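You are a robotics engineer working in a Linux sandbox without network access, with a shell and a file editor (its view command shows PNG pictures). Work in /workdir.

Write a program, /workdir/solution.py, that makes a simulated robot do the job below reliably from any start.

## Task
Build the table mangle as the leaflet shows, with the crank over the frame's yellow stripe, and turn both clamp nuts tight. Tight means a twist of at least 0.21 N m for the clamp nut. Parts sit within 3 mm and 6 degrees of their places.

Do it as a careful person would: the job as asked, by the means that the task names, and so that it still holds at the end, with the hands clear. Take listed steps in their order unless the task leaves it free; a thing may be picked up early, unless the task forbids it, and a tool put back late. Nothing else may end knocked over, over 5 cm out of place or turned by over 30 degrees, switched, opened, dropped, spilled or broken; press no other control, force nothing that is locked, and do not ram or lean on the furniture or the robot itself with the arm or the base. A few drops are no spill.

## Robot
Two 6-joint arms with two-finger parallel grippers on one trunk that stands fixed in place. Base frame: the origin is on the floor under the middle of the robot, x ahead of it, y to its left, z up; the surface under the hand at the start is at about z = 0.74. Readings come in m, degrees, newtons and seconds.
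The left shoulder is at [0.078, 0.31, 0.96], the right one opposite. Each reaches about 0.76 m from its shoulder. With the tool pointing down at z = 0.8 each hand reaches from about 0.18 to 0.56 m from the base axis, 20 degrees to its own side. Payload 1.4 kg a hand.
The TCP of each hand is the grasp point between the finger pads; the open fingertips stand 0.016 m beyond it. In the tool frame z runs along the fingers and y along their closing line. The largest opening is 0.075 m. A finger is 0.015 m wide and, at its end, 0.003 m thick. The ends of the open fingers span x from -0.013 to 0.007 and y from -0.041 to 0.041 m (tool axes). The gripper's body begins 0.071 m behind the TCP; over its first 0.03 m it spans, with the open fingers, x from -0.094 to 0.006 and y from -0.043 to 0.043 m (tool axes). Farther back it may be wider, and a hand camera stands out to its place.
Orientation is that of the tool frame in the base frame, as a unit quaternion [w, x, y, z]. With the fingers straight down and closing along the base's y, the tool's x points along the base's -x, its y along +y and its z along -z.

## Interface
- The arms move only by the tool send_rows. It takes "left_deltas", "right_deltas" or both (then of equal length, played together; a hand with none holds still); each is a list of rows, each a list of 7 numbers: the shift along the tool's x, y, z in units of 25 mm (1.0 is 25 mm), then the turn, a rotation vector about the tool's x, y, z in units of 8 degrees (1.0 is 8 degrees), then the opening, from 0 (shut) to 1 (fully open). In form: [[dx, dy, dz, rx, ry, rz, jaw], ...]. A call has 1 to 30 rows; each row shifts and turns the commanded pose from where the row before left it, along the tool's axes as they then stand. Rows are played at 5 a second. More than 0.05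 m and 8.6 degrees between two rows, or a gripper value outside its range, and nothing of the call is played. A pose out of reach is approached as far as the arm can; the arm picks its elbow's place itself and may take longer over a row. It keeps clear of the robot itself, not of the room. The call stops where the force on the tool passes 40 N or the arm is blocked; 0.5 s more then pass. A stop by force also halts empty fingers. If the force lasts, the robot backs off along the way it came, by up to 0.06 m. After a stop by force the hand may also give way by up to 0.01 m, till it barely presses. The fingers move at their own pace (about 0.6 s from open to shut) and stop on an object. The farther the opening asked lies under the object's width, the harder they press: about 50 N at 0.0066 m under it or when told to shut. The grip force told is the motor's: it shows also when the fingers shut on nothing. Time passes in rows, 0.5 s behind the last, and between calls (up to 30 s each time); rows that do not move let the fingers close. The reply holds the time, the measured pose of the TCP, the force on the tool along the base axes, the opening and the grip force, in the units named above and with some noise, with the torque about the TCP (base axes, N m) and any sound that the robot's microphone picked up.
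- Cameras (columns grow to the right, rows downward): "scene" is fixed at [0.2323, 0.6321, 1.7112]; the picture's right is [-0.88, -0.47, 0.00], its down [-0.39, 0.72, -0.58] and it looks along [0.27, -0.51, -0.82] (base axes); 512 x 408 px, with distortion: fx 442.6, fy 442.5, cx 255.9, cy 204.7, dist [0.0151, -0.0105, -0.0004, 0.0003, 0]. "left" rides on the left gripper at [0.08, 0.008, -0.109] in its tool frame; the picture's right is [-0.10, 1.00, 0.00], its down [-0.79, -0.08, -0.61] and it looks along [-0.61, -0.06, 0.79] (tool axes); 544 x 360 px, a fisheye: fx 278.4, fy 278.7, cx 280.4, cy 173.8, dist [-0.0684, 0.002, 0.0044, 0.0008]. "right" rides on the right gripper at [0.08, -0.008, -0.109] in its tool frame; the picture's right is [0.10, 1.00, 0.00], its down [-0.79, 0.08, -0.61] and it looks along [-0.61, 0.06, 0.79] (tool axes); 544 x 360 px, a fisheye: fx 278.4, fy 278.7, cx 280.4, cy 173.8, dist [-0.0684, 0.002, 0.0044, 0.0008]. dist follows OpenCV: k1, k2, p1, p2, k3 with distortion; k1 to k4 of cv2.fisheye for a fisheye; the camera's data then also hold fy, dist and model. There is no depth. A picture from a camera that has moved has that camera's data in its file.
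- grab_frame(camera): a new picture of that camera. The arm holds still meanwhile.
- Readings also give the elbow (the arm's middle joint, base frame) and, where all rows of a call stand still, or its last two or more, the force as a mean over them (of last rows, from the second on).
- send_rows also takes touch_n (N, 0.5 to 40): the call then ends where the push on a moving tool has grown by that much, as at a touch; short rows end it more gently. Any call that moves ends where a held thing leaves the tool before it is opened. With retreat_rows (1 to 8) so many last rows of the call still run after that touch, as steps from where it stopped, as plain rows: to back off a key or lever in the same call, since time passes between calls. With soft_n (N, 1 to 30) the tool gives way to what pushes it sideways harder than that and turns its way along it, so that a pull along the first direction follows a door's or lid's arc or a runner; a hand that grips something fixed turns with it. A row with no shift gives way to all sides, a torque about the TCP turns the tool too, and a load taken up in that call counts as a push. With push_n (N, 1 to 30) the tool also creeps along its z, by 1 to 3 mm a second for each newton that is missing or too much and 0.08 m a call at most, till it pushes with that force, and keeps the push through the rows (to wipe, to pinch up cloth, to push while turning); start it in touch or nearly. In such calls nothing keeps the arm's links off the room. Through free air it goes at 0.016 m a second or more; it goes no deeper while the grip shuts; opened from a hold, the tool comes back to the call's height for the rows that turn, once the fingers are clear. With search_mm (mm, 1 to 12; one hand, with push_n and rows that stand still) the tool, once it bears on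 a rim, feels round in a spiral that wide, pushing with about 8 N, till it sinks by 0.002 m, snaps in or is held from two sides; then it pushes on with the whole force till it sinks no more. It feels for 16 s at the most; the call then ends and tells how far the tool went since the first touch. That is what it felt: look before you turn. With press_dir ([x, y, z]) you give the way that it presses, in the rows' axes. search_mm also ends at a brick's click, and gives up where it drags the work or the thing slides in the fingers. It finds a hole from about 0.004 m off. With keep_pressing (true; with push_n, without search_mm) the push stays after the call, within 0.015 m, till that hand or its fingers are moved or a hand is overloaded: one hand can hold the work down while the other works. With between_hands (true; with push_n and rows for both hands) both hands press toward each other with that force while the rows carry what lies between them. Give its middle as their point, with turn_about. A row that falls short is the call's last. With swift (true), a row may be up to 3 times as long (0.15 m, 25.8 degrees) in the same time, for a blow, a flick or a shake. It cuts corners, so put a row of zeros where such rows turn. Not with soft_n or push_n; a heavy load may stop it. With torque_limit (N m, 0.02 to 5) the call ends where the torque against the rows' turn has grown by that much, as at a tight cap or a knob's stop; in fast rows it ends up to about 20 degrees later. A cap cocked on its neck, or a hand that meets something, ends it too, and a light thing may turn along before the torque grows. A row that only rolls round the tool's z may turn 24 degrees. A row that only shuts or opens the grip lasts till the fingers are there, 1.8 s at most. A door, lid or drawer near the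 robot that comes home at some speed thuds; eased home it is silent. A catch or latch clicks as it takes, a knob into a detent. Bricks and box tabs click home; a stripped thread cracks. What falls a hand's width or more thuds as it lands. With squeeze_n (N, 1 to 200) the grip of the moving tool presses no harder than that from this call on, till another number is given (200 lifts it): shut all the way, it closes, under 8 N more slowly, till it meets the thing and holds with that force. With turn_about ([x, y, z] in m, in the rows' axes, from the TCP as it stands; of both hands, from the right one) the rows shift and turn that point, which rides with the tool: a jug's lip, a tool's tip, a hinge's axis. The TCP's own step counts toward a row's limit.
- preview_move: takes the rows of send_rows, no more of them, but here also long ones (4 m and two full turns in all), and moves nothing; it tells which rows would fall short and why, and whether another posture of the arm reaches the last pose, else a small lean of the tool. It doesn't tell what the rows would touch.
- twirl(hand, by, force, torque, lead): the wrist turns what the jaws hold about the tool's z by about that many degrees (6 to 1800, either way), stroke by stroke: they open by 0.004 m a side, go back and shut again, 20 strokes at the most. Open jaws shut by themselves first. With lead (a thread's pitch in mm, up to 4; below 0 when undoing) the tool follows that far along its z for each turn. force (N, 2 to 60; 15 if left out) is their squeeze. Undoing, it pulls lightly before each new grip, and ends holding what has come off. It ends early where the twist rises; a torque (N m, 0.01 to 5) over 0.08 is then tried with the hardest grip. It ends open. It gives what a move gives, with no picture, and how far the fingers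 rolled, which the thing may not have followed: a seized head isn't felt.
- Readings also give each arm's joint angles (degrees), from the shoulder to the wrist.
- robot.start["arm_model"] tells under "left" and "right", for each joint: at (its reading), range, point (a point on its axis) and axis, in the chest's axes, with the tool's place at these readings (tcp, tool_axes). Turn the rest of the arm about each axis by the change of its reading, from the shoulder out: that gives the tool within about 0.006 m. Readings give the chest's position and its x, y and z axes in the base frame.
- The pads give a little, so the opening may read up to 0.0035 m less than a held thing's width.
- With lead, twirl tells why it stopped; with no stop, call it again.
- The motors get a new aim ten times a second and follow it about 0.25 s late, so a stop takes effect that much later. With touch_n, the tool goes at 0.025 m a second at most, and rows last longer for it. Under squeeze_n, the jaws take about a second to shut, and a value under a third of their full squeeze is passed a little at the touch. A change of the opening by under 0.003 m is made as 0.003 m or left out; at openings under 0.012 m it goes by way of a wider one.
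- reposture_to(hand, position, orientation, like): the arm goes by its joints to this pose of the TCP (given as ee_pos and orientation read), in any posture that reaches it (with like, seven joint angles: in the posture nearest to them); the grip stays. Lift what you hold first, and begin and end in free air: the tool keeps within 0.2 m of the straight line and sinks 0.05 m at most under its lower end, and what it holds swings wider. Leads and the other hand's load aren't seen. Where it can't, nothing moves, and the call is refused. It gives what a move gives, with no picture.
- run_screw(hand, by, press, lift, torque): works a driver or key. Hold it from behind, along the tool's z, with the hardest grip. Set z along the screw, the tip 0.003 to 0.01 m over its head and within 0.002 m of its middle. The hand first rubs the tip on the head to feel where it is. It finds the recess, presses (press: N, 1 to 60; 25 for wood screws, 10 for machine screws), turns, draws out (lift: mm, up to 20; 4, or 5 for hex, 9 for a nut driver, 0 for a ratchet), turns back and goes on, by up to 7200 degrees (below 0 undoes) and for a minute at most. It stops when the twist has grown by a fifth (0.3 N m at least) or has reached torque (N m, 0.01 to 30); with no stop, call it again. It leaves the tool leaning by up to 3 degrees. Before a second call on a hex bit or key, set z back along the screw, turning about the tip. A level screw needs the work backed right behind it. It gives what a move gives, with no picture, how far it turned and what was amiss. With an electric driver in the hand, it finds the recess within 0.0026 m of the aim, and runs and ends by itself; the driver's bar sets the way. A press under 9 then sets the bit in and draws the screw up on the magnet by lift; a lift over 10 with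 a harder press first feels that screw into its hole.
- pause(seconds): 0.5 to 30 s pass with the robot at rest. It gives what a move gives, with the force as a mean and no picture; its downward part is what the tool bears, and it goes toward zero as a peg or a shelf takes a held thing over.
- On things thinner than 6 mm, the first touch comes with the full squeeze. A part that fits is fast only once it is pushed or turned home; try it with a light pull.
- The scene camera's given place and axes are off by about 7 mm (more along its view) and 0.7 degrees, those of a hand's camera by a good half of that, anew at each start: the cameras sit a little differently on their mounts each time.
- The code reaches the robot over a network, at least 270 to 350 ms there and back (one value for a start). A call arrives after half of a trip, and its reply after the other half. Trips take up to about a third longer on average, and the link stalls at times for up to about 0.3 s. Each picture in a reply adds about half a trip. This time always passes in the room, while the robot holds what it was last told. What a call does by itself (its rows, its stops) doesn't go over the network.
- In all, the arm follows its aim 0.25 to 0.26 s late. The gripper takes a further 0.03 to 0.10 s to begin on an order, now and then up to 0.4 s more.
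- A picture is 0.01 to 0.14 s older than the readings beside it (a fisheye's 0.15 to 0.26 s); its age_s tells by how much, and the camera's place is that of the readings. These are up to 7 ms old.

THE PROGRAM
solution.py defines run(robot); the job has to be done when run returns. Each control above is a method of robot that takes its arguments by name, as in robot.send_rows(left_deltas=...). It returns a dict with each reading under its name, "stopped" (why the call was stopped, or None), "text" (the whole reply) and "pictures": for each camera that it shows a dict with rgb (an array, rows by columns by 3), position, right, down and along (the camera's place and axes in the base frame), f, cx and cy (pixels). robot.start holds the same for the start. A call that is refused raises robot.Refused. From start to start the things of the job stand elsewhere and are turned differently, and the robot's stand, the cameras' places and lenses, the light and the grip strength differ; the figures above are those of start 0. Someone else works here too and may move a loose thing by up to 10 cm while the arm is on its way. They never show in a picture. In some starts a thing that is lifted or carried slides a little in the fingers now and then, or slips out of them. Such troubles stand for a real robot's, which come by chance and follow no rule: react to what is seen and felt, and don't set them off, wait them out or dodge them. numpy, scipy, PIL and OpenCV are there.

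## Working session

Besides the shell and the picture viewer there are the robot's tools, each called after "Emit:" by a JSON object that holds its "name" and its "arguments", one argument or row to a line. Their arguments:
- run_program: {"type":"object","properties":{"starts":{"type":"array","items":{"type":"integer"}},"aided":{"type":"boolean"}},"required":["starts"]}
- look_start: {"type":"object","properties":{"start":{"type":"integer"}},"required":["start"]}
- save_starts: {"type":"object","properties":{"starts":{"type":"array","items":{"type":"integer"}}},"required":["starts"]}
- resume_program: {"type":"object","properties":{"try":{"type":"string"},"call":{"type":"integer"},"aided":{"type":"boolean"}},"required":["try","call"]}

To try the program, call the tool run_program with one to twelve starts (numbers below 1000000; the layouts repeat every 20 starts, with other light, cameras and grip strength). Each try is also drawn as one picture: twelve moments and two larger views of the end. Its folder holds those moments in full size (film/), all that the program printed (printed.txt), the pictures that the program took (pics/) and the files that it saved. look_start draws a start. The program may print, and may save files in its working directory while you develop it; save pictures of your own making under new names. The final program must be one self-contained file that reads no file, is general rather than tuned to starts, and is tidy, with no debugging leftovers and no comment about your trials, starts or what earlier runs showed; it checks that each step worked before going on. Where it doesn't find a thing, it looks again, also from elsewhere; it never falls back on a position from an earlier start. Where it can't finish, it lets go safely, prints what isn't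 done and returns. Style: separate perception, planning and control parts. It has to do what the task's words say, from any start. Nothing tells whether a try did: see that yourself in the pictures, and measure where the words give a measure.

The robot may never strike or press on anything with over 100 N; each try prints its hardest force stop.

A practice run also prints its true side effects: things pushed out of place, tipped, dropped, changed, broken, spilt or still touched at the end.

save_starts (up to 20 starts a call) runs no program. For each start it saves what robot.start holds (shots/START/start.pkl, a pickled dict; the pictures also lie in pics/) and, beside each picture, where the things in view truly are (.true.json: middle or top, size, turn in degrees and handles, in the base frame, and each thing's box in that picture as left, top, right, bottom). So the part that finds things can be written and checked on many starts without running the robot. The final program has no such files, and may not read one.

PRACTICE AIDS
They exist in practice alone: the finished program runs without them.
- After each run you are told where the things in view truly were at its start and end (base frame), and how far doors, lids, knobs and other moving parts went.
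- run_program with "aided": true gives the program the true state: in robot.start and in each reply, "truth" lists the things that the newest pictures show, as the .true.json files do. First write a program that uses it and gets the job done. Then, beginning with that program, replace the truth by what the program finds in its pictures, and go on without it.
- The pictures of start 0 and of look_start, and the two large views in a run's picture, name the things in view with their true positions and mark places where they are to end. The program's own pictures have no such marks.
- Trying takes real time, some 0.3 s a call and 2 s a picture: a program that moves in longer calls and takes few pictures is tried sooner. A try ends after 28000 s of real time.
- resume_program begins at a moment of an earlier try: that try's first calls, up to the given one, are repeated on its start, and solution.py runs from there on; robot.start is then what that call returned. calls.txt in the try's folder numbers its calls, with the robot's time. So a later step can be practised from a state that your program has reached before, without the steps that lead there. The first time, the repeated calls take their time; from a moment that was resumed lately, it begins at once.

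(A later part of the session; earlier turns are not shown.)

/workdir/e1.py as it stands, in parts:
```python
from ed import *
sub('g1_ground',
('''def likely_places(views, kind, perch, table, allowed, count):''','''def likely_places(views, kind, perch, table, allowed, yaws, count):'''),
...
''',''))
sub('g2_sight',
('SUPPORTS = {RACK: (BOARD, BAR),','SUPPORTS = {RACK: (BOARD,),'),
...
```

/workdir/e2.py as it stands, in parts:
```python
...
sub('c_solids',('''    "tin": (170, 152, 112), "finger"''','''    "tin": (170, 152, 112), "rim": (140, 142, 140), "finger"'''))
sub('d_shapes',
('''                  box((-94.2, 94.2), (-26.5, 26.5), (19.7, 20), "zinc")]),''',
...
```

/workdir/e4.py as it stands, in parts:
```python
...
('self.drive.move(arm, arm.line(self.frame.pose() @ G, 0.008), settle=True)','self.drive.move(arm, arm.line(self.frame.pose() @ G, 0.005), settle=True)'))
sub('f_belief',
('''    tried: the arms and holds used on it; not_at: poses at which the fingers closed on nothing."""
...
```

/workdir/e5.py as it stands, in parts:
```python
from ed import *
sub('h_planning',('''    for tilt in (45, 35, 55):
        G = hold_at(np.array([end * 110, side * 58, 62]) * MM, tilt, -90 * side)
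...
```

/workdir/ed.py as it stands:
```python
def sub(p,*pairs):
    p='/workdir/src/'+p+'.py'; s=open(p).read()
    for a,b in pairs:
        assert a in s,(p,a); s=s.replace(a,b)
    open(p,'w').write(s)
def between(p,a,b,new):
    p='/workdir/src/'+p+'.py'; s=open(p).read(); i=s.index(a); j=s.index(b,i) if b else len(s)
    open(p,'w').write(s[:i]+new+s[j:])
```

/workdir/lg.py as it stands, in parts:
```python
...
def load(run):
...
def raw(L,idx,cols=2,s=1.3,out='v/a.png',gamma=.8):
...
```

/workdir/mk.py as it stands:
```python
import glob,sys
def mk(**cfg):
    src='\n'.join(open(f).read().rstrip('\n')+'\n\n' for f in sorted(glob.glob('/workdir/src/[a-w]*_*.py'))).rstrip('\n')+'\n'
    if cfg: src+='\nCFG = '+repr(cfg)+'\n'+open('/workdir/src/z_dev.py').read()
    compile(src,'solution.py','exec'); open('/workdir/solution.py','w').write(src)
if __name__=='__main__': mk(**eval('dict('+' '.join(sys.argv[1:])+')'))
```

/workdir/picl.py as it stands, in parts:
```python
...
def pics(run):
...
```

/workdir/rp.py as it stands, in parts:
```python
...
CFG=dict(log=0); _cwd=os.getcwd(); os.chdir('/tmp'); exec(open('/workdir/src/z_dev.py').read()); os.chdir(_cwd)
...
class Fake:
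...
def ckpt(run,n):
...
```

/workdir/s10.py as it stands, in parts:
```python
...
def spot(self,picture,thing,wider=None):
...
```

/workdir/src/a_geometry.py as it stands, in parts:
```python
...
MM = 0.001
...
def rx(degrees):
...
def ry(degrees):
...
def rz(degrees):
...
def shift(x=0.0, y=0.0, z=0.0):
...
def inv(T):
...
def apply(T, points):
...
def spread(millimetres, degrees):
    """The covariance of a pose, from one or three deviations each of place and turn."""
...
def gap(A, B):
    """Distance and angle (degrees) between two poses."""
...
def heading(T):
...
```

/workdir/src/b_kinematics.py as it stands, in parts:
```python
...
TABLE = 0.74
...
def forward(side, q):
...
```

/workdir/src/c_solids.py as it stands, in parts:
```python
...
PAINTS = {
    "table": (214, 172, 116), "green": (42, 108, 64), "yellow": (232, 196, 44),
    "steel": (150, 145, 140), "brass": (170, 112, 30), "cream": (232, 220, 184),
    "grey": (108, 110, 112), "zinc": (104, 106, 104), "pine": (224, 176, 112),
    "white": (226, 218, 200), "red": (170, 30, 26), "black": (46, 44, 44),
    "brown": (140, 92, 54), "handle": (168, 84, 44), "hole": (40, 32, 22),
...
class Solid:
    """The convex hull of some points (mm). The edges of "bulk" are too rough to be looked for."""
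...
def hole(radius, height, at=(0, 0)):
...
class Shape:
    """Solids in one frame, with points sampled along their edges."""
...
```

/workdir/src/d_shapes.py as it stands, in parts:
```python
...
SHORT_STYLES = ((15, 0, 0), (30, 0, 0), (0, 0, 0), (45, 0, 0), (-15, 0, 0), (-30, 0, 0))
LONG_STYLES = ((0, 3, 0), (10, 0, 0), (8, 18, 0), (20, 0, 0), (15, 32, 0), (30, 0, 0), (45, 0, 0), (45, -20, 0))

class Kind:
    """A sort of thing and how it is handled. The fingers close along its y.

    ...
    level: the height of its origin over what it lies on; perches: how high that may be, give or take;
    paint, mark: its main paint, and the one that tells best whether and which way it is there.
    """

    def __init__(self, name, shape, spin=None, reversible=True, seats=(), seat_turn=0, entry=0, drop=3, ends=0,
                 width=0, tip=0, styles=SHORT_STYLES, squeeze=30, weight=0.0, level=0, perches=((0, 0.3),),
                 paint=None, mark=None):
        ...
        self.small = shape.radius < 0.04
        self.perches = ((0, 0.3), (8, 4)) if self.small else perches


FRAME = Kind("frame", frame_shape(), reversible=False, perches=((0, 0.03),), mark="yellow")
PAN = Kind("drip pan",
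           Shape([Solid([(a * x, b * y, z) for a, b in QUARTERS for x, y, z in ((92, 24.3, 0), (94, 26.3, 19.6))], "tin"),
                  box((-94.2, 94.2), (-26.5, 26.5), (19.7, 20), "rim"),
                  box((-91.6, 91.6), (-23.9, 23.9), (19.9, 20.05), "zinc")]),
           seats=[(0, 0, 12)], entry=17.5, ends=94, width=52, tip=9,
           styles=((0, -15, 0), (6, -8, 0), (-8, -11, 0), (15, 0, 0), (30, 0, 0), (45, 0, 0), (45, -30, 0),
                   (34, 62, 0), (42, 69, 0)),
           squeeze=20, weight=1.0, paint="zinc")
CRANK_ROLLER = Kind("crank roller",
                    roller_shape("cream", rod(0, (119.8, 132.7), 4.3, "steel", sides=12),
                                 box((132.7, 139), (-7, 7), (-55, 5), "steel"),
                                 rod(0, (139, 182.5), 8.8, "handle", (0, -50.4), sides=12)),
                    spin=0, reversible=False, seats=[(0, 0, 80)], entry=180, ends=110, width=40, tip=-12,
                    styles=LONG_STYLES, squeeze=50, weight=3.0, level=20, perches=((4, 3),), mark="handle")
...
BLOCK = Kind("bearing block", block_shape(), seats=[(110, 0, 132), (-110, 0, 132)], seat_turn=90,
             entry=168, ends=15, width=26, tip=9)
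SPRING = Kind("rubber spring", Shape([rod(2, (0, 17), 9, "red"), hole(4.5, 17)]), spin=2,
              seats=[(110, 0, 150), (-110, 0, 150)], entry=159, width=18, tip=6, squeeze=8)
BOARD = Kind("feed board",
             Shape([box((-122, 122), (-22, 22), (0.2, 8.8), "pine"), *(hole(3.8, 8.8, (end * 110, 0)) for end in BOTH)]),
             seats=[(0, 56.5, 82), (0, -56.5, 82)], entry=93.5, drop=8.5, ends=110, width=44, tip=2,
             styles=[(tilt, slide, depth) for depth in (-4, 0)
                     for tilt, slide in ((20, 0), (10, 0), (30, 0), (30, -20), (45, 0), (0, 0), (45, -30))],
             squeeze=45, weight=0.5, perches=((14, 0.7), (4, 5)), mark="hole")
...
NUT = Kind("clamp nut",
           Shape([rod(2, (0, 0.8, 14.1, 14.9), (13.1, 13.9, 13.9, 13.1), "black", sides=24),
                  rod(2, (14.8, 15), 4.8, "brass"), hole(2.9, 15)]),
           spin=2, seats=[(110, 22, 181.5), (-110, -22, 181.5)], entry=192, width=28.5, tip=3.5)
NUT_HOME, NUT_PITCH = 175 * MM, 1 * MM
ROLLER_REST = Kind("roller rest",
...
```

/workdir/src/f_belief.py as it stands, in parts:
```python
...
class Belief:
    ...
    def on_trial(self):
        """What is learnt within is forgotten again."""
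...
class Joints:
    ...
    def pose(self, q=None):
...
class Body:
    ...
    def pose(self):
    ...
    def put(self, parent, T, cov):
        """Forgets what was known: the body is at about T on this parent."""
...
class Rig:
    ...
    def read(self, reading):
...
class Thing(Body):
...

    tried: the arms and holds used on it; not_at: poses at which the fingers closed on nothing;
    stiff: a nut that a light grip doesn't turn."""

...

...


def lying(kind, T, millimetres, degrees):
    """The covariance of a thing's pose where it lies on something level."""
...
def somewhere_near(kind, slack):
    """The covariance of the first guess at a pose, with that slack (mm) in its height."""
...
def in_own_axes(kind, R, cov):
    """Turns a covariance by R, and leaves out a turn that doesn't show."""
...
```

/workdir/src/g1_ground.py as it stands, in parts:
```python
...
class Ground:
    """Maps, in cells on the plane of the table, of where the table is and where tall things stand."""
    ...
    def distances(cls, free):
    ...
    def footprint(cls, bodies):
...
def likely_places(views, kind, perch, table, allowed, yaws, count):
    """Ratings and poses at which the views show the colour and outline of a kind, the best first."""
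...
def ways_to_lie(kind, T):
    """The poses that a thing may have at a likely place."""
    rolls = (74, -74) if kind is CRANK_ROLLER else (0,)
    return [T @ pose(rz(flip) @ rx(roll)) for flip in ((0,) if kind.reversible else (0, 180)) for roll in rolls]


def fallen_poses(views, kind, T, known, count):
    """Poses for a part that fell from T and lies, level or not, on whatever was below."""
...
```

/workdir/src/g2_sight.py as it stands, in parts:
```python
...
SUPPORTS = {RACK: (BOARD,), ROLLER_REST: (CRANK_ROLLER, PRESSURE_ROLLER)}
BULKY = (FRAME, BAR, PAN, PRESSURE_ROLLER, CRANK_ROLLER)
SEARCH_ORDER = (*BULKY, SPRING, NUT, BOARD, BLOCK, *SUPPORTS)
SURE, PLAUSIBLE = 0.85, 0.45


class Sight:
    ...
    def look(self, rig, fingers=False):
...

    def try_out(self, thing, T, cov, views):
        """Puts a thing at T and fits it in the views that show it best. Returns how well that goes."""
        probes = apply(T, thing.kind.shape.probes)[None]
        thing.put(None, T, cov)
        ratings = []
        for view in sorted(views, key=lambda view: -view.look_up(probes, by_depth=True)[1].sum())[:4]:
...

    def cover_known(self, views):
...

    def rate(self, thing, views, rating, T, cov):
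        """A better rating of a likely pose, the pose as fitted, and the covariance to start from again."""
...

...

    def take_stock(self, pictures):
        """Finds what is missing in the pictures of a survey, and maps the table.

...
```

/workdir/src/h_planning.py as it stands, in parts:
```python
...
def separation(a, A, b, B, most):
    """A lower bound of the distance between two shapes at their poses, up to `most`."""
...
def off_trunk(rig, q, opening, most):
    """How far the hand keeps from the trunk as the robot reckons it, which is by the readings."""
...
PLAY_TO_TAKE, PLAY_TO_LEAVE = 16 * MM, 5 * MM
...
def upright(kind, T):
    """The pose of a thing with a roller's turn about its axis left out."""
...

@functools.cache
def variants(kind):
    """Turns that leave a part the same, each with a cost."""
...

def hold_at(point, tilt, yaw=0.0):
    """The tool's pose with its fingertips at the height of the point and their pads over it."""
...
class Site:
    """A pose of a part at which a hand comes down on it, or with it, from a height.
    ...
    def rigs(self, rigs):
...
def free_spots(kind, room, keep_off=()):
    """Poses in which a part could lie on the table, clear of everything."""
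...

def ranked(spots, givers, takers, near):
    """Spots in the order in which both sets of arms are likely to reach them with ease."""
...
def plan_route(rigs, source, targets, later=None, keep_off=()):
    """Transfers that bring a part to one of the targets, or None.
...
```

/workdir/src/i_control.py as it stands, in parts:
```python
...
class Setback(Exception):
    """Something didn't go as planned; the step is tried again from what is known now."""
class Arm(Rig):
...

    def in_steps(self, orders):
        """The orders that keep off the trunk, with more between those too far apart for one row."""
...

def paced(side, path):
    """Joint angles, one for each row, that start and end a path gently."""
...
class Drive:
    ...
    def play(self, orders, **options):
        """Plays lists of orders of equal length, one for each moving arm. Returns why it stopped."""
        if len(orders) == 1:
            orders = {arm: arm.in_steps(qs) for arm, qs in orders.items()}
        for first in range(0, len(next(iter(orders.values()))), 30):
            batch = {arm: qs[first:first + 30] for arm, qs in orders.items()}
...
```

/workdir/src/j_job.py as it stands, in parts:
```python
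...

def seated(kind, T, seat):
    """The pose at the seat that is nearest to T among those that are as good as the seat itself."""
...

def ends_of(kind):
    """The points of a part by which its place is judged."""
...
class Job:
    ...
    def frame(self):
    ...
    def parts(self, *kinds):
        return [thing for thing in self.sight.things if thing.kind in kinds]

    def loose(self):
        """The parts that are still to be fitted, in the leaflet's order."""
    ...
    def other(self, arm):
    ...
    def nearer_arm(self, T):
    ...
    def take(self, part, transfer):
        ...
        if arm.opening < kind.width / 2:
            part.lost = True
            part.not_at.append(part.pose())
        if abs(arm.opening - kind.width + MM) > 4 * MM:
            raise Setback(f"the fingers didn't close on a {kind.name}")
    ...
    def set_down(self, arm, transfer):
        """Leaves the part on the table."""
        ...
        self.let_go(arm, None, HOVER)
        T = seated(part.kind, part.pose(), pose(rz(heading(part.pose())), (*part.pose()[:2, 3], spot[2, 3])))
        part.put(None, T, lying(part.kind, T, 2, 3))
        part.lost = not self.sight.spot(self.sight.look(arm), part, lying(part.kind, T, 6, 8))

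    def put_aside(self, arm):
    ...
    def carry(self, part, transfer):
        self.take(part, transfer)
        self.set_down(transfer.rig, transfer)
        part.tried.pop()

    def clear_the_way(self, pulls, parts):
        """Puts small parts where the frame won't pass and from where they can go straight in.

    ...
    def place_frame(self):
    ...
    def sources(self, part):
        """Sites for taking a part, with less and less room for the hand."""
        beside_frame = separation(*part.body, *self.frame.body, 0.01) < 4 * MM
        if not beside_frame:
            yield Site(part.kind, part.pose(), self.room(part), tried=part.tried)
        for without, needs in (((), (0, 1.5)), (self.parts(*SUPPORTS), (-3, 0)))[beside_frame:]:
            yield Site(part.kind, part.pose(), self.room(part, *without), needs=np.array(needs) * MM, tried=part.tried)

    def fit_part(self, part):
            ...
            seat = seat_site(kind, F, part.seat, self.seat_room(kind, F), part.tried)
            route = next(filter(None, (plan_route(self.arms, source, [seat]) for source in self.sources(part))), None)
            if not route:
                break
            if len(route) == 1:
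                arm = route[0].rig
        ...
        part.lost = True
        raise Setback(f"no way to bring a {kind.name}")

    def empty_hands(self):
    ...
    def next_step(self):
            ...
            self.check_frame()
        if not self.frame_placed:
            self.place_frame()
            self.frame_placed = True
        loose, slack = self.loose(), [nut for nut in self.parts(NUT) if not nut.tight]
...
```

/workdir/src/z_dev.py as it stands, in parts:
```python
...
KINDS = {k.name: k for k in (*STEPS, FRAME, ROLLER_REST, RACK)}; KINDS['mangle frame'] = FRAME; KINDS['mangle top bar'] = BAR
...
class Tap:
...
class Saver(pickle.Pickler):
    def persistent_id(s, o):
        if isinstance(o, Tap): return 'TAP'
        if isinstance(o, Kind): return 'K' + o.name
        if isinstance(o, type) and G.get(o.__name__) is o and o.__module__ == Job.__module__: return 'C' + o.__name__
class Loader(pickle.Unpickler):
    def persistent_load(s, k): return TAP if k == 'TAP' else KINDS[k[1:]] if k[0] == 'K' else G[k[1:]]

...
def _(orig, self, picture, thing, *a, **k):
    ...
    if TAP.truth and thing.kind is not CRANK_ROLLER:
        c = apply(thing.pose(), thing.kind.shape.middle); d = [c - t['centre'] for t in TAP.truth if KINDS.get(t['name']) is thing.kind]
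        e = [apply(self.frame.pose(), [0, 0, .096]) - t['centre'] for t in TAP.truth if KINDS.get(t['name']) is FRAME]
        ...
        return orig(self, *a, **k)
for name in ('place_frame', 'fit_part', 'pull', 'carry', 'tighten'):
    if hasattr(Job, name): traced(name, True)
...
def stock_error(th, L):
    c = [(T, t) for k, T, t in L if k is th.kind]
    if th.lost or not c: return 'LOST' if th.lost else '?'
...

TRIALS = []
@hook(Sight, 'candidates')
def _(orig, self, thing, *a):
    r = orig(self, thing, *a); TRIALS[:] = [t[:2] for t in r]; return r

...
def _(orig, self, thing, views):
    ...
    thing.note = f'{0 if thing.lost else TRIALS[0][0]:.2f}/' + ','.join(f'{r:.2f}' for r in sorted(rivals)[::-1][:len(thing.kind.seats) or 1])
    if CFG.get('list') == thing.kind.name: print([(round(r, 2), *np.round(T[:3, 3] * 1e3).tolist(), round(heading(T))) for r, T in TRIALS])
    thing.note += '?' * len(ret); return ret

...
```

View /workdir/v/a.png

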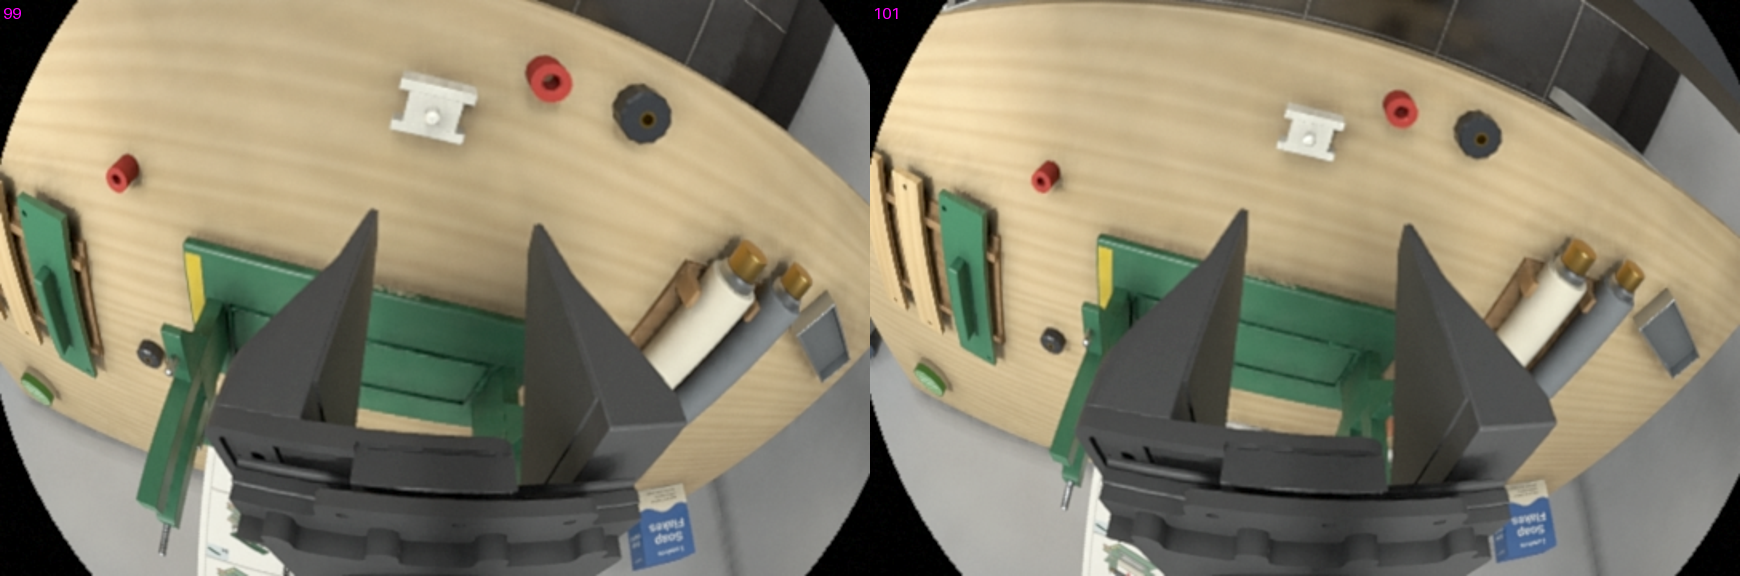

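```bash
cd /workdir; cat o1.py; cat > t10.py <<'E'
exec(open('rp.py').read())
L=load('040_start52')
raw(L,[95,97],2,1.6)
E
python t10.py; cat src/a_geometry.py | grep -A3 "^def \(tool_axes\|spread\|heading\|gap\)\|^DOWN"
```

```text
exec(open('rp.py').read())
import sys
QUIET[0]=True
def survey(name,stock=None):
    global TAP
    L=pickle.load(open(f'sv/{name}.pkl','rb')); fake=Fake(L,0); fake.stop=1e9; TAP=Tap(fake); job=Job(TAP); pics=[]; TRUTHS.clear(); TRUTHS.extend(L[0][2]['truth'])
    for i in range(1,len(L)):
        n,kw,r=L[i]
        if n=='send_rows':
            for a in job.arms: a.read(r)
        elif kw['camera']!='scene': fake.i=i-1; pics.append(job.sight.look(job.arms[kw['camera']=='right'],fingers=True))
    return job,pics,L
if __name__=='__main__':
  ims=[]
  for name in sys.argv[1:]:
    job,pics,L=survey(name); truth_stock(job.sight,pics)
    X,Y=np.mgrid[.15:.85:.002,-.75:.75:.002]; P=np.stack([X,Y,X*0+.75],-1); lay=[]
    for p in pics:
        job.sight.place(p); Xc=apply(inv(p.T),P.reshape(-1,3)); px=p.project(Xc); d=np.linalg.norm(Xc,axis=1)
        ok=p.inside(px)&(d<.75)
        gp=np.mgrid[0:360:4,0:544:4][::-1].reshape(2,-1).T; near=cast(p.own+[(FRAME.shape,inv(p.T)@job.frame.pose())],p.rays(gp))[0].reshape(90,136)
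        hid=cv2.dilate((near>0).astype('u1'),np.ones((3,3))); ok&=hid[np.clip(px[:,1]/4,0,89).astype(int),np.clip(px[:,0]/4,0,135).astype(int)]==0
        c=p.sample(p.rgb,px.reshape(*X.shape,2)); ok=ok.reshape(X.shape); m=np.median(c[ok&(X>.3)&(X<.65)&(abs(Y)<.5)],0); c=c/m*[200,160,110]; c[~ok]=np.nan; lay.append(c)
    im=np.nan_to_num(np.nanmedian(lay,0)); ims.append(np.clip(im,0,255).astype('u1')[::-1,::-1])
  montage(ims,2,'v/a.png',1.2,labels=sys.argv[1:])
def spread(millimetres, degrees):
    """The covariance of a pose, from one or three deviations each of place and turn."""
    return np.diag(np.r_[np.ones(3) * millimetres * MM, np.ones(3) * np.radians(degrees)] ** 2)

--
def gap(A, B):
    """Distance and angle (degrees) between two poses."""
    turn = rotvec(A[:3, :3].T @ B[:3, :3])
    return np.linalg.norm(A[:3, 3] - B[:3, 3]), np.degrees(np.linalg.norm(turn))
--
def heading(T):
    return np.degrees(np.arctan2(T[1, 0], T[0, 0]))
```

View /workdir/v/a.png

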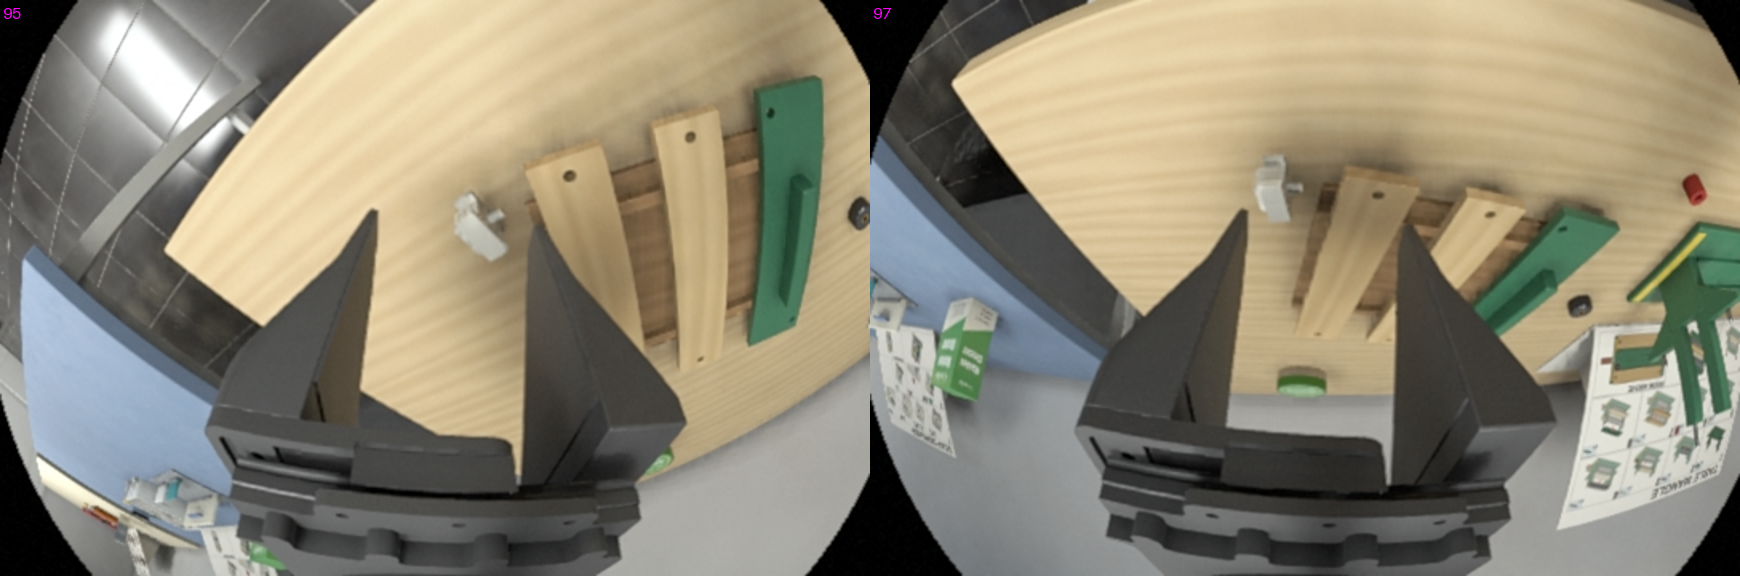

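```bash
cd /workdir; cat > e6.py <<'E'
from ed import *
sub('d_shapes',
('''    paint, mark: its main paint, and the one that tells best whether and which way it is there.
''','''    paint, mark: its main paint, and the one that tells best whether and which way it is there.

    Each way in which a part may lie after a fall is a kind of its own. Its `proper` kind lists them in
    `lies`, and has the pose `within` there.
'''),
('''        self.perches = ((0, 0.3), (8, 4)) if self.small else perches
''','''        self.perches = ((0, 0.3), (8, 4)) if self.small else perches
        self.proper, self.within, self.lies = self, np.eye(4), [self]

    def may_lie(self, angle, turn, width):
        """Adds the lie in which the part is turned about z and then tipped over about y."""
        R = ry(angle) @ rz(turn)
        corners = self.shape.corners @ R.T
        within = pose(R, -np.r_[(corners.min(0) + corners.max(0))[:2] / 2, corners[:, 2].min()])
        shape = Shape([Solid(apply(within, solid.points) / MM, list(PAINTS)[solid.paint]) for solid in self.shape.solids])
        lie = Kind(self.name, shape, reversible=False, width=width, tip=shape.middle[2] / MM, styles=LEANING_STYLES,
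                   squeeze=self.squeeze)
        lie.proper, lie.within = self, within
        self.lies.append(lie)
'''),
('''LONG_STYLES =''','''LEANING_STYLES = ((15, 0, -6), (0, 0, -5), (30, 0, -7), (-15, 0, -3), (45, 0, -7.5), (-30, 0, 0), (38, 0, -7.5), (-37, 0, 1))
LONG_STYLES ='''),
('hole(4.5, 17)]), spin=2','hole(4.5, 17), hole(4.5, 0)]), spin=2'),
('''NUT_HOME, NUT_PITCH''','''for part_kind, *way in ((BLOCK, 90, 90, 34), (BLOCK, 90, 0, 26), (BLOCK, 137, 90, 34), (BLOCK, 147, 0, 26),
                        (SPRING, 90, 0, 18), (NUT, 90, 0, 28.5)):
    part_kind.may_lie(*way)
NUT_HOME, NUT_PITCH'''))
between('g2_sight','    def rate(self','    def take_stock','''    def rate(self, thing, views, trial):
        """A likely pose as it is after fitting, with a better rating."""
        with self.belief.on_trial():
            rating = 0.3 * trial.rating + self.try_out(thing, trial, views)
            rating -= 0.25 * sum(kind is trial.kind and gap(thing.T, T)[0] < 0.03 for kind, T in thing.not_at)
            return trial._replace(rating=rating, T=pose(thing.T[:3, :3], (*thing.T[:2, 3], trial.T[2, 3])))

    def scope(self, kind):
        """The cells and yaws at which to seek a kind. A support lies square under what it bears."""
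        known = [thing for thing in self.things if not thing.lost]
        allowed = Ground.distances(self.ground.table if kind in BULKY else self.ground.bare) > 0.02
        if kind not in SUPPORTS:
            allowed &= ~Ground.footprint([thing.body for thing in known if thing.kind.small])
            return allowed, np.arange(0, 180, 180 if kind.spin == 2 else 15 if kind.small else 2 if kind is BOARD else 4)
        borne = [upright(thing.kind, thing.pose()) for thing in known if thing.kind in SUPPORTS[kind]]
        strips = [np.all(np.abs(apply(inv(T), Ground.places(0))[..., :2]) < (0.012, kind.shape.high[1] - 0.02), -1)
                  for T in borne]
        return allowed & np.any(strips, 0), np.array([heading(T) for T in borne] or [0])

    def guesses(self, kind, views, rank, count):
        """First guesses for a kind that lies level at one of its perches."""
        perch, slack = kind.perches[rank]
        places = likely_places(views, kind, perch * MM, self.ground.table, *self.scope(kind), count)
        return [Trial(rating - rank / 3, kind, T, somewhere_near(kind, slack))
                for rating, place in places if rating > 0.6 * places[0][0] for T in ways_to_lie(kind, place)]

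    def candidates(self, thing, views):
        """Trials for a thing anywhere on the table, the best first."""
        kind, trials, guesses = thing.kind.proper, [], []
        for rank in range(len(kind.perches)):
            trials += [self.rate(thing, views, guess) for guess in self.guesses(kind, views, rank, 2 if kind is FRAME else 4)]
            best = max((trial.rating for trial in trials), default=0)
            if best > SURE:
                break
        if thing.fell_from is not None:
            known = [other.body for other in self.things if not other.lost]
            guesses += [Trial(0.5, kind, T, in_own_axes(kind, np.eye(3), spread(4, np.array([7, 3, 3]))))
                        for T in fallen_poses(views, kind, thing.fell_from, known, 8)]
        if thing.fell_from is not None or best < 0.7:
            guesses += [guess for lie in kind.lies[1:] for guess in self.guesses(lie, views, 0, 2)]
        return sorted(trials + [self.rate(thing, views, guess) for guess in guesses], key=lambda trial: -trial.rating)

    def find(self, thing, views):
        """Searches the whole table for a thing. Returns the poses that call for a closer look."""
        self.cover_known(views)
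        trials = self.candidates(thing, views)
        if not trials:
            return []
        best = trials[0]
        if best.rating > PLAUSIBLE:
            thing.lost = not self.try_out(thing, best, views)
        rivals = [trial.T for trial in trials if trial.rating > best.rating - 0.2 and gap(best.T, trial.T)[0] > 0.06]
        settled = best.rating > SURE and not thing.lost and not (thing.kind.small and thing.fell_from is not None)
        return [] if settled or best.rating < PLAUSIBLE / 2 else [best.T, *rivals[:1]]

''')
sub('g2_sight',
('''    def try_out(self, thing, T, cov, views):
        """Puts a thing at T and fits it in the views that show it best. Returns how well that goes."""
        probes = apply(T, thing.kind.shape.probes)[None]
        thing.put(None, T, cov)
''','''    def try_out(self, thing, trial, views):
        """Puts a thing as the trial has it and fits it in the views that show it best. Returns how well that goes."""
        probes = apply(trial.T, trial.kind.shape.probes)[None]
        thing.kind = trial.kind
        thing.put(None, trial.T, trial.cov)
'''),
('''SURE, PLAUSIBLE = 0.85, 0.45
''','''SURE, PLAUSIBLE = 0.85, 0.45
Trial = collections.namedtuple("Trial", "rating kind T cov")
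'''))
sub('g1_ground',('''    rolls = (74, -74) if kind is CRANK_ROLLER else (0,)
    return [T @ pose(rz(flip) @ rx(roll)) for flip in ((0,) if kind.reversible else (0, 180)) for roll in rolls]
''','''    rolls = (74, -74) if kind is CRANK_ROLLER else (0,)
    flips = range(0, 360, 360 if kind.reversible else 180 if kind is kind.proper else 30)
    return [T @ pose(rz(flip) @ rx(roll)) for flip in flips for roll in rolls]
'''))
sub('f_belief',('not_at: poses at which','not_at: lies and poses at which'))
sub('h_planning',('''def ranked(spots''','''def tipped_up(lie, T):
    """A fallen part's pose at T, tipped so far that it settles one step nearer to upright."""
    fallen_by = math.degrees(math.acos(lie.within[2, 2]))
    T = T @ pose(ry(-73 if fallen_by < 100 else 90 - fallen_by), lie.shape.middle) @ shift(*-lie.shape.middle)
    return shift(z=TABLE - apply(T, lie.shape.corners)[:, 2].min()) @ T


def settled(kind, T):
    """The lie and the pose in which a part comes to rest that is let go on the table at T."""
    proper = T @ kind.within
    lie = max(kind.proper.lies, key=lambda lie: (proper @ inv(lie.within))[2, 2])
    T = proper @ inv(lie.within)
    return lie, seated(lie, T, pose(rz(heading(T)), (*T[:2, 3], TABLE + lie.level)))


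def ranked(spots'''))
s=open('src/j_job.py').read(); i=s.index('def seated('); j=s.index('def ends_of'); seated=s[i:j]
open('src/j_job.py','w').write(s[:i]+s[j:])
sub('h_planning',('@functools.cache\ndef holds','@@@'),('def hold_at(',seated+'def hold_at('),('@@@','@functools.cache\ndef holds'))
sub('j_job',
('if thing.kind in kinds]','if thing.kind.proper in kinds]'),
('part.not_at.append(part.pose())','part.not_at.append((kind, part.pose()))'),
('''        T = seated(part.kind, part.pose(), pose(rz(heading(part.pose())), (*part.pose()[:2, 3], spot[2, 3])))
''','''        part.kind, T = settled(part.kind, part.pose())
'''),
('''        part.lost = not self.sight.spot(self.sight.look(arm), part, lying(part.kind, T, 6, 8))
''','''        if not self.sight.spot(self.sight.look(arm), part, lying(part.kind, T, 6, 8)):
            part.lost, part.fell_from = True, T
'''),
('''        self.take(part, transfer)
        self.set_down(transfer.rig, transfer)
        part.tried.pop()
''','''        self.take(part, transfer)
        self.set_down(transfer.rig, transfer)
        part.tried.pop()
        if part.lost:
            raise Setback(f"a {part.kind.name} isn't where it was set down")
'''),
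('''        beside_frame = separation(*part.body, *self.frame.body, 0.01) < 4 * MM
        if not beside_frame:
            yield Site(part.kind, part.pose(), self.room(part), tried=part.tried)
        for without, needs in (((), (0, 1.5)), (self.parts(*SUPPORTS), (-3, 0)))[beside_frame:]:
            yield Site(part.kind, part.pose(), self.room(part, *without), needs=np.array(needs) * MM, tried=part.tried)
''','''        ways = [((), (3, 1.5)), ((), (0, 1.5)), (self.parts(*SUPPORTS), (-3, 0))]
        for without, needs in ways[2:] if separation(*part.body, *self.frame.body, 0.01) < 4 * MM else ways:
            yield Site(part.kind, part.pose(), self.room(part, *without), needs=np.array(needs) * MM, tried=part.tried)

    def route(self, part, targets):
        for source in self.sources(part):
            route = plan_route(self.arms, source, targets)
            if route:
                return route
        part.lost = True
        raise Setback(f"no way to bring a {part.kind.name}")

    def set_upright(self, part):
        """Takes a fallen part with the tool leaning one way, and leaves it with the tool leaning the other."""
        lie, room, arms = part.kind, self.room(part), [self.nearer_arm(part.pose())]
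        sites = (Site(lie, tipped_up(lie, T), room, play=PLAY_TO_LEAVE, needs=(1.5 * MM, 1.5 * MM))
                 for T in ranked(free_spots(lie, room), arms, self.arms, part.pose()[:3, 3])[:400])
        targets = list(itertools.islice((site for site in sites if site.rigs(self.arms)), 12))
        self.carry(part, self.route(part, targets)[0])
'''),
('''            route = next(filter(None, (plan_route(self.arms, source, [seat]) for source in self.sources(part))), None)
            if not route:
                break
''','''            route = self.route(part, [seat])
'''),
('''        part.lost = True
        raise Setback(f"no way to bring a {kind.name}")
''','''        raise Setback(f"no way to bring a {kind.name}")
'''),
('''        if not self.frame_placed:
            self.place_frame()
''','''        for part in self.loose():
            for _ in range(5):
                if part.kind is not part.kind.proper:
                    self.set_upright(part)
            if part.kind is not part.kind.proper:
                raise Setback(f"a {part.kind.name} can't be set upright")
        if not self.frame_placed:
            self.place_frame()
'''))
between('i_control','    def in_steps','def paced','''    def off_trunk(self, orders):
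        return [q for q in orders if off_trunk(self, q, self.opening, 0.01) > 2 * MM] or orders


def in_steps(orders):
    """The arms' orders, with more between those that are too far apart for one row."""
    fine = {arm: [] for arm in orders}
    for goals in zip(*orders.values()):
        steps = [(arm, (fine[arm] or [arm.order])[-1], goal) for arm, goal in zip(orders, goals)]
        size = max(np.divide(gap(forward(arm.side, a), forward(arm.side, b)), (0.044, 7.8)).max() for arm, a, b in steps)
        for arm, a, b in steps:
            fine[arm] += list(np.linspace(a, b, int(size) + 2)[1:])
    return fine


''')
sub('i_control',('''        if len(orders) == 1:
            orders = {arm: arm.in_steps(qs) for arm, qs in orders.items()}
''','''        orders = in_steps({arm: arm.off_trunk(qs) if len(orders) == 1 else qs for arm, qs in orders.items()})
'''))
sub('z_dev',
("if isinstance(o, Kind): return 'K' + o.name","if isinstance(o, Kind): return 'K' + o.name + ('' if o is o.proper else '#%d' % o.proper.lies.index(o))"),
("KINDS[k[1:]] if k[0] == 'K'","KINDS[k[1:].split('#')[0]].lies[int((k + '#0').split('#')[1])] if k[0] == 'K'"),
("KINDS.get(t['name']) is thing.kind]","KINDS.get(t['name']) is thing.kind.proper]"),
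("if k is th.kind]","if k is th.kind.proper]"),
("TRIALS[:] = [t[:2] for t in r]","TRIALS[:] = [(t.rating, t.T) for t in r]; LIES[:] = [t.kind.proper.lies.index(t.kind) for t in r]"),
("TRIALS = []","TRIALS = []; LIES = []"),
("round(heading(T))) for r, T in TRIALS])","round(heading(T)), l) for (r, T), l in zip(TRIALS, LIES)][:12])"),
("thing.note += '?' * len(ret)","thing.note += '?' * len(ret) + (' lie%d' % thing.kind.proper.lies.index(thing.kind) if thing.kind is not thing.kind.proper else '')"),
("'pull', 'carry', 'tighten'","'pull', 'carry', 'tighten', 'set_upright'"))
E
python e6.py; python mk.py "do='print(job.build())'" >/dev/null
cat > s13.py <<'E'
# s13.py run ck first last name: stock from the pictures between two calls, with part `name` fallen
exec(open('/workdir/rp.py').read())
import sys,time
run,n,a,b,name=sys.argv[1],*map(int,sys.argv[2:5]),sys.argv[5]
L=load(run); fake=Fake(L,n); fake.stop=1e9; TAP=Tap(fake); job=ckpt(run,n); CFG['list']=name; QUIET[0]=True
def say(*a): print(*a)
for arm in job.arms: arm.read([r for nme,kw,r in L[:a+1] if nme=='send_rows'][-1])
tr=[t for t in L[a][2]['truth'] if t['name']==name]
part=max(job.parts(KINDS[name]),key=lambda p:min(np.linalg.norm(p.pose()[:2,3]-t['centre'][:2]) for t in tr))
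t=max(tr,key=lambda t:min(np.linalg.norm(p.pose()[:2,3]-t['centre'][:2]) for p in job.parts(KINDS[name]))); print(t['centre'],t['yaw'],t['tilt'])
part.lost=True; part.fell_from=pose(None,np.add(t['centre'],[.01,.02,.05])); pics=[]; TRUTHS.extend(L[a][2]['truth'])
for i in range(a,b+1):
    nme,kw,r=L[i]
    if nme=='send_rows':
        for arm in job.arms: arm.read(r)
    else: fake.i=i-1; pics.append(job.sight.look(job.arms[kw['camera']=='right']))
t0=time.time(); job.sight.take_stock(pics); print(time.time()-t0)
if not part.lost and part.kind is not part.kind.proper:
    job.carry=lambda p,tr:print('carry',nm(tr),mm(tr.site.T[:3,3]),tr.site.T[2,2]); t0=time.time(); job.set_upright(part); print(time.time()-t0)
E
python s13.py 040_start52 70 77 97 "bearing block" 2>&1 | cut -c1-700
```

```text
[0.377, -0.573, 0.754] 114.0 88
[(np.float64(0.79), 378.0, -578.0, 740.0, 88, 1), (np.float64(0.78), 378.0, -578.0, 740.0, 89, 1), (np.float64(0.75), 378.0, -579.0, 740.0, 92, 1), (np.float64(0.71), 378.0, -584.0, 740.0, -90, 1), (np.float64(0.5), 301.0, -66.0, 740.0, -178, 3), (np.float64(0.48), 378.0, -582.0, 740.0, 39, 4), (np.float64(0.42), 377.0, -580.0, 740.0, 95, 2), (np.float64(0.37), 300.0, -65.0, 740.0, -3, 3), (np.float64(0.33), 299.0, -67.0, 740.0, 93, 3), (np.float64(0.32), 298.0, -70.0, 740.0, -80, 3), (np.float64(0.3), 300.0, -66.0, 740.0, 174, 3), (np.float64(0.27), 299.0, -64.0, 740.0, 7, 3)]
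stock beari 0.79/0.71? lie1 5,-1,-116° BAD
NOTE beari 0.79/0.71? lie1 5,-1,-116° BAD
14.822067260742188
===== set_upright bearing block
carry right (30, 0, -7) cost 1.9 [ 308.7 -516.3  751.4] 0.29237170472273677
0.21375060081481934
```

```bash
cd /workdir; ls; wc -l src/*.py; ls runs | tail -12
```

```text
FP.pkl
b2.py
b3.py
bak
bench.pkl
bench.py
e1.py
e2.py
e3.py
e4.py
e5.py
e6.py
ed.py
ex.sh
exp1.py
f1.py
f2.py
k1.py
k2.py
k3.py
k4.py
k5.py
k6.py
k7.py
k8.py
kb.sh
kin.pkl
kin2.pkl
lg.py
lib.py
m1.py
m2.py
mk.py
mkck.py
mkx.py
mont.py
o1.py
o2.py
off.py
old
p1.py
p2.py
p2all.sh
p3.py
p4.py
picl.py
pics
plot.py
q1.py
r1.py
r10.py
r11.py
r12.py
r13.py
r14.py
r2.py
r3.py
r4.py
r5.py
r6.py
r7.py
r8.py
r9.py
rays.pkl
refine.py
rp.py
runs
s1.py
s10.py
s11.py
s12.py
s13.py
s2.py
s3.py
s4.py
s5.py
s6.py
s7.py
s8.py
s9.py
sh.sh
shots
solution.py
src
start0
sv
sv.py
t0.py
t1.py
t10.py
t11.py
t12.py
t13.py
t2.py
t3.py
t4.py
t5.py
t6.py
t7.py
t8.py
t9.py
truth.py
up.py
v
v004.pkl
   116 src/a_geometry.py
    76 src/b_kinematics.py
   104 src/c_solids.py
   160 src/d_shapes.py
   245 src/e_vision.py
   208 src/f_belief.py
   236 src/g1_ground.py
   178 src/g2_sight.py
   523 src/h_planning.py
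   162 src/i_control.py
   652 src/j_job.py
    76 src/x_base.py
    59 src/x_params.py
   237 src/z_dev.py
  3032 total
039_start38
039_start39
039_start43
039_start48
040_start41
040_start52
040_start53
040_start55
040_start58
040_start59
040_start63
040_start68
```

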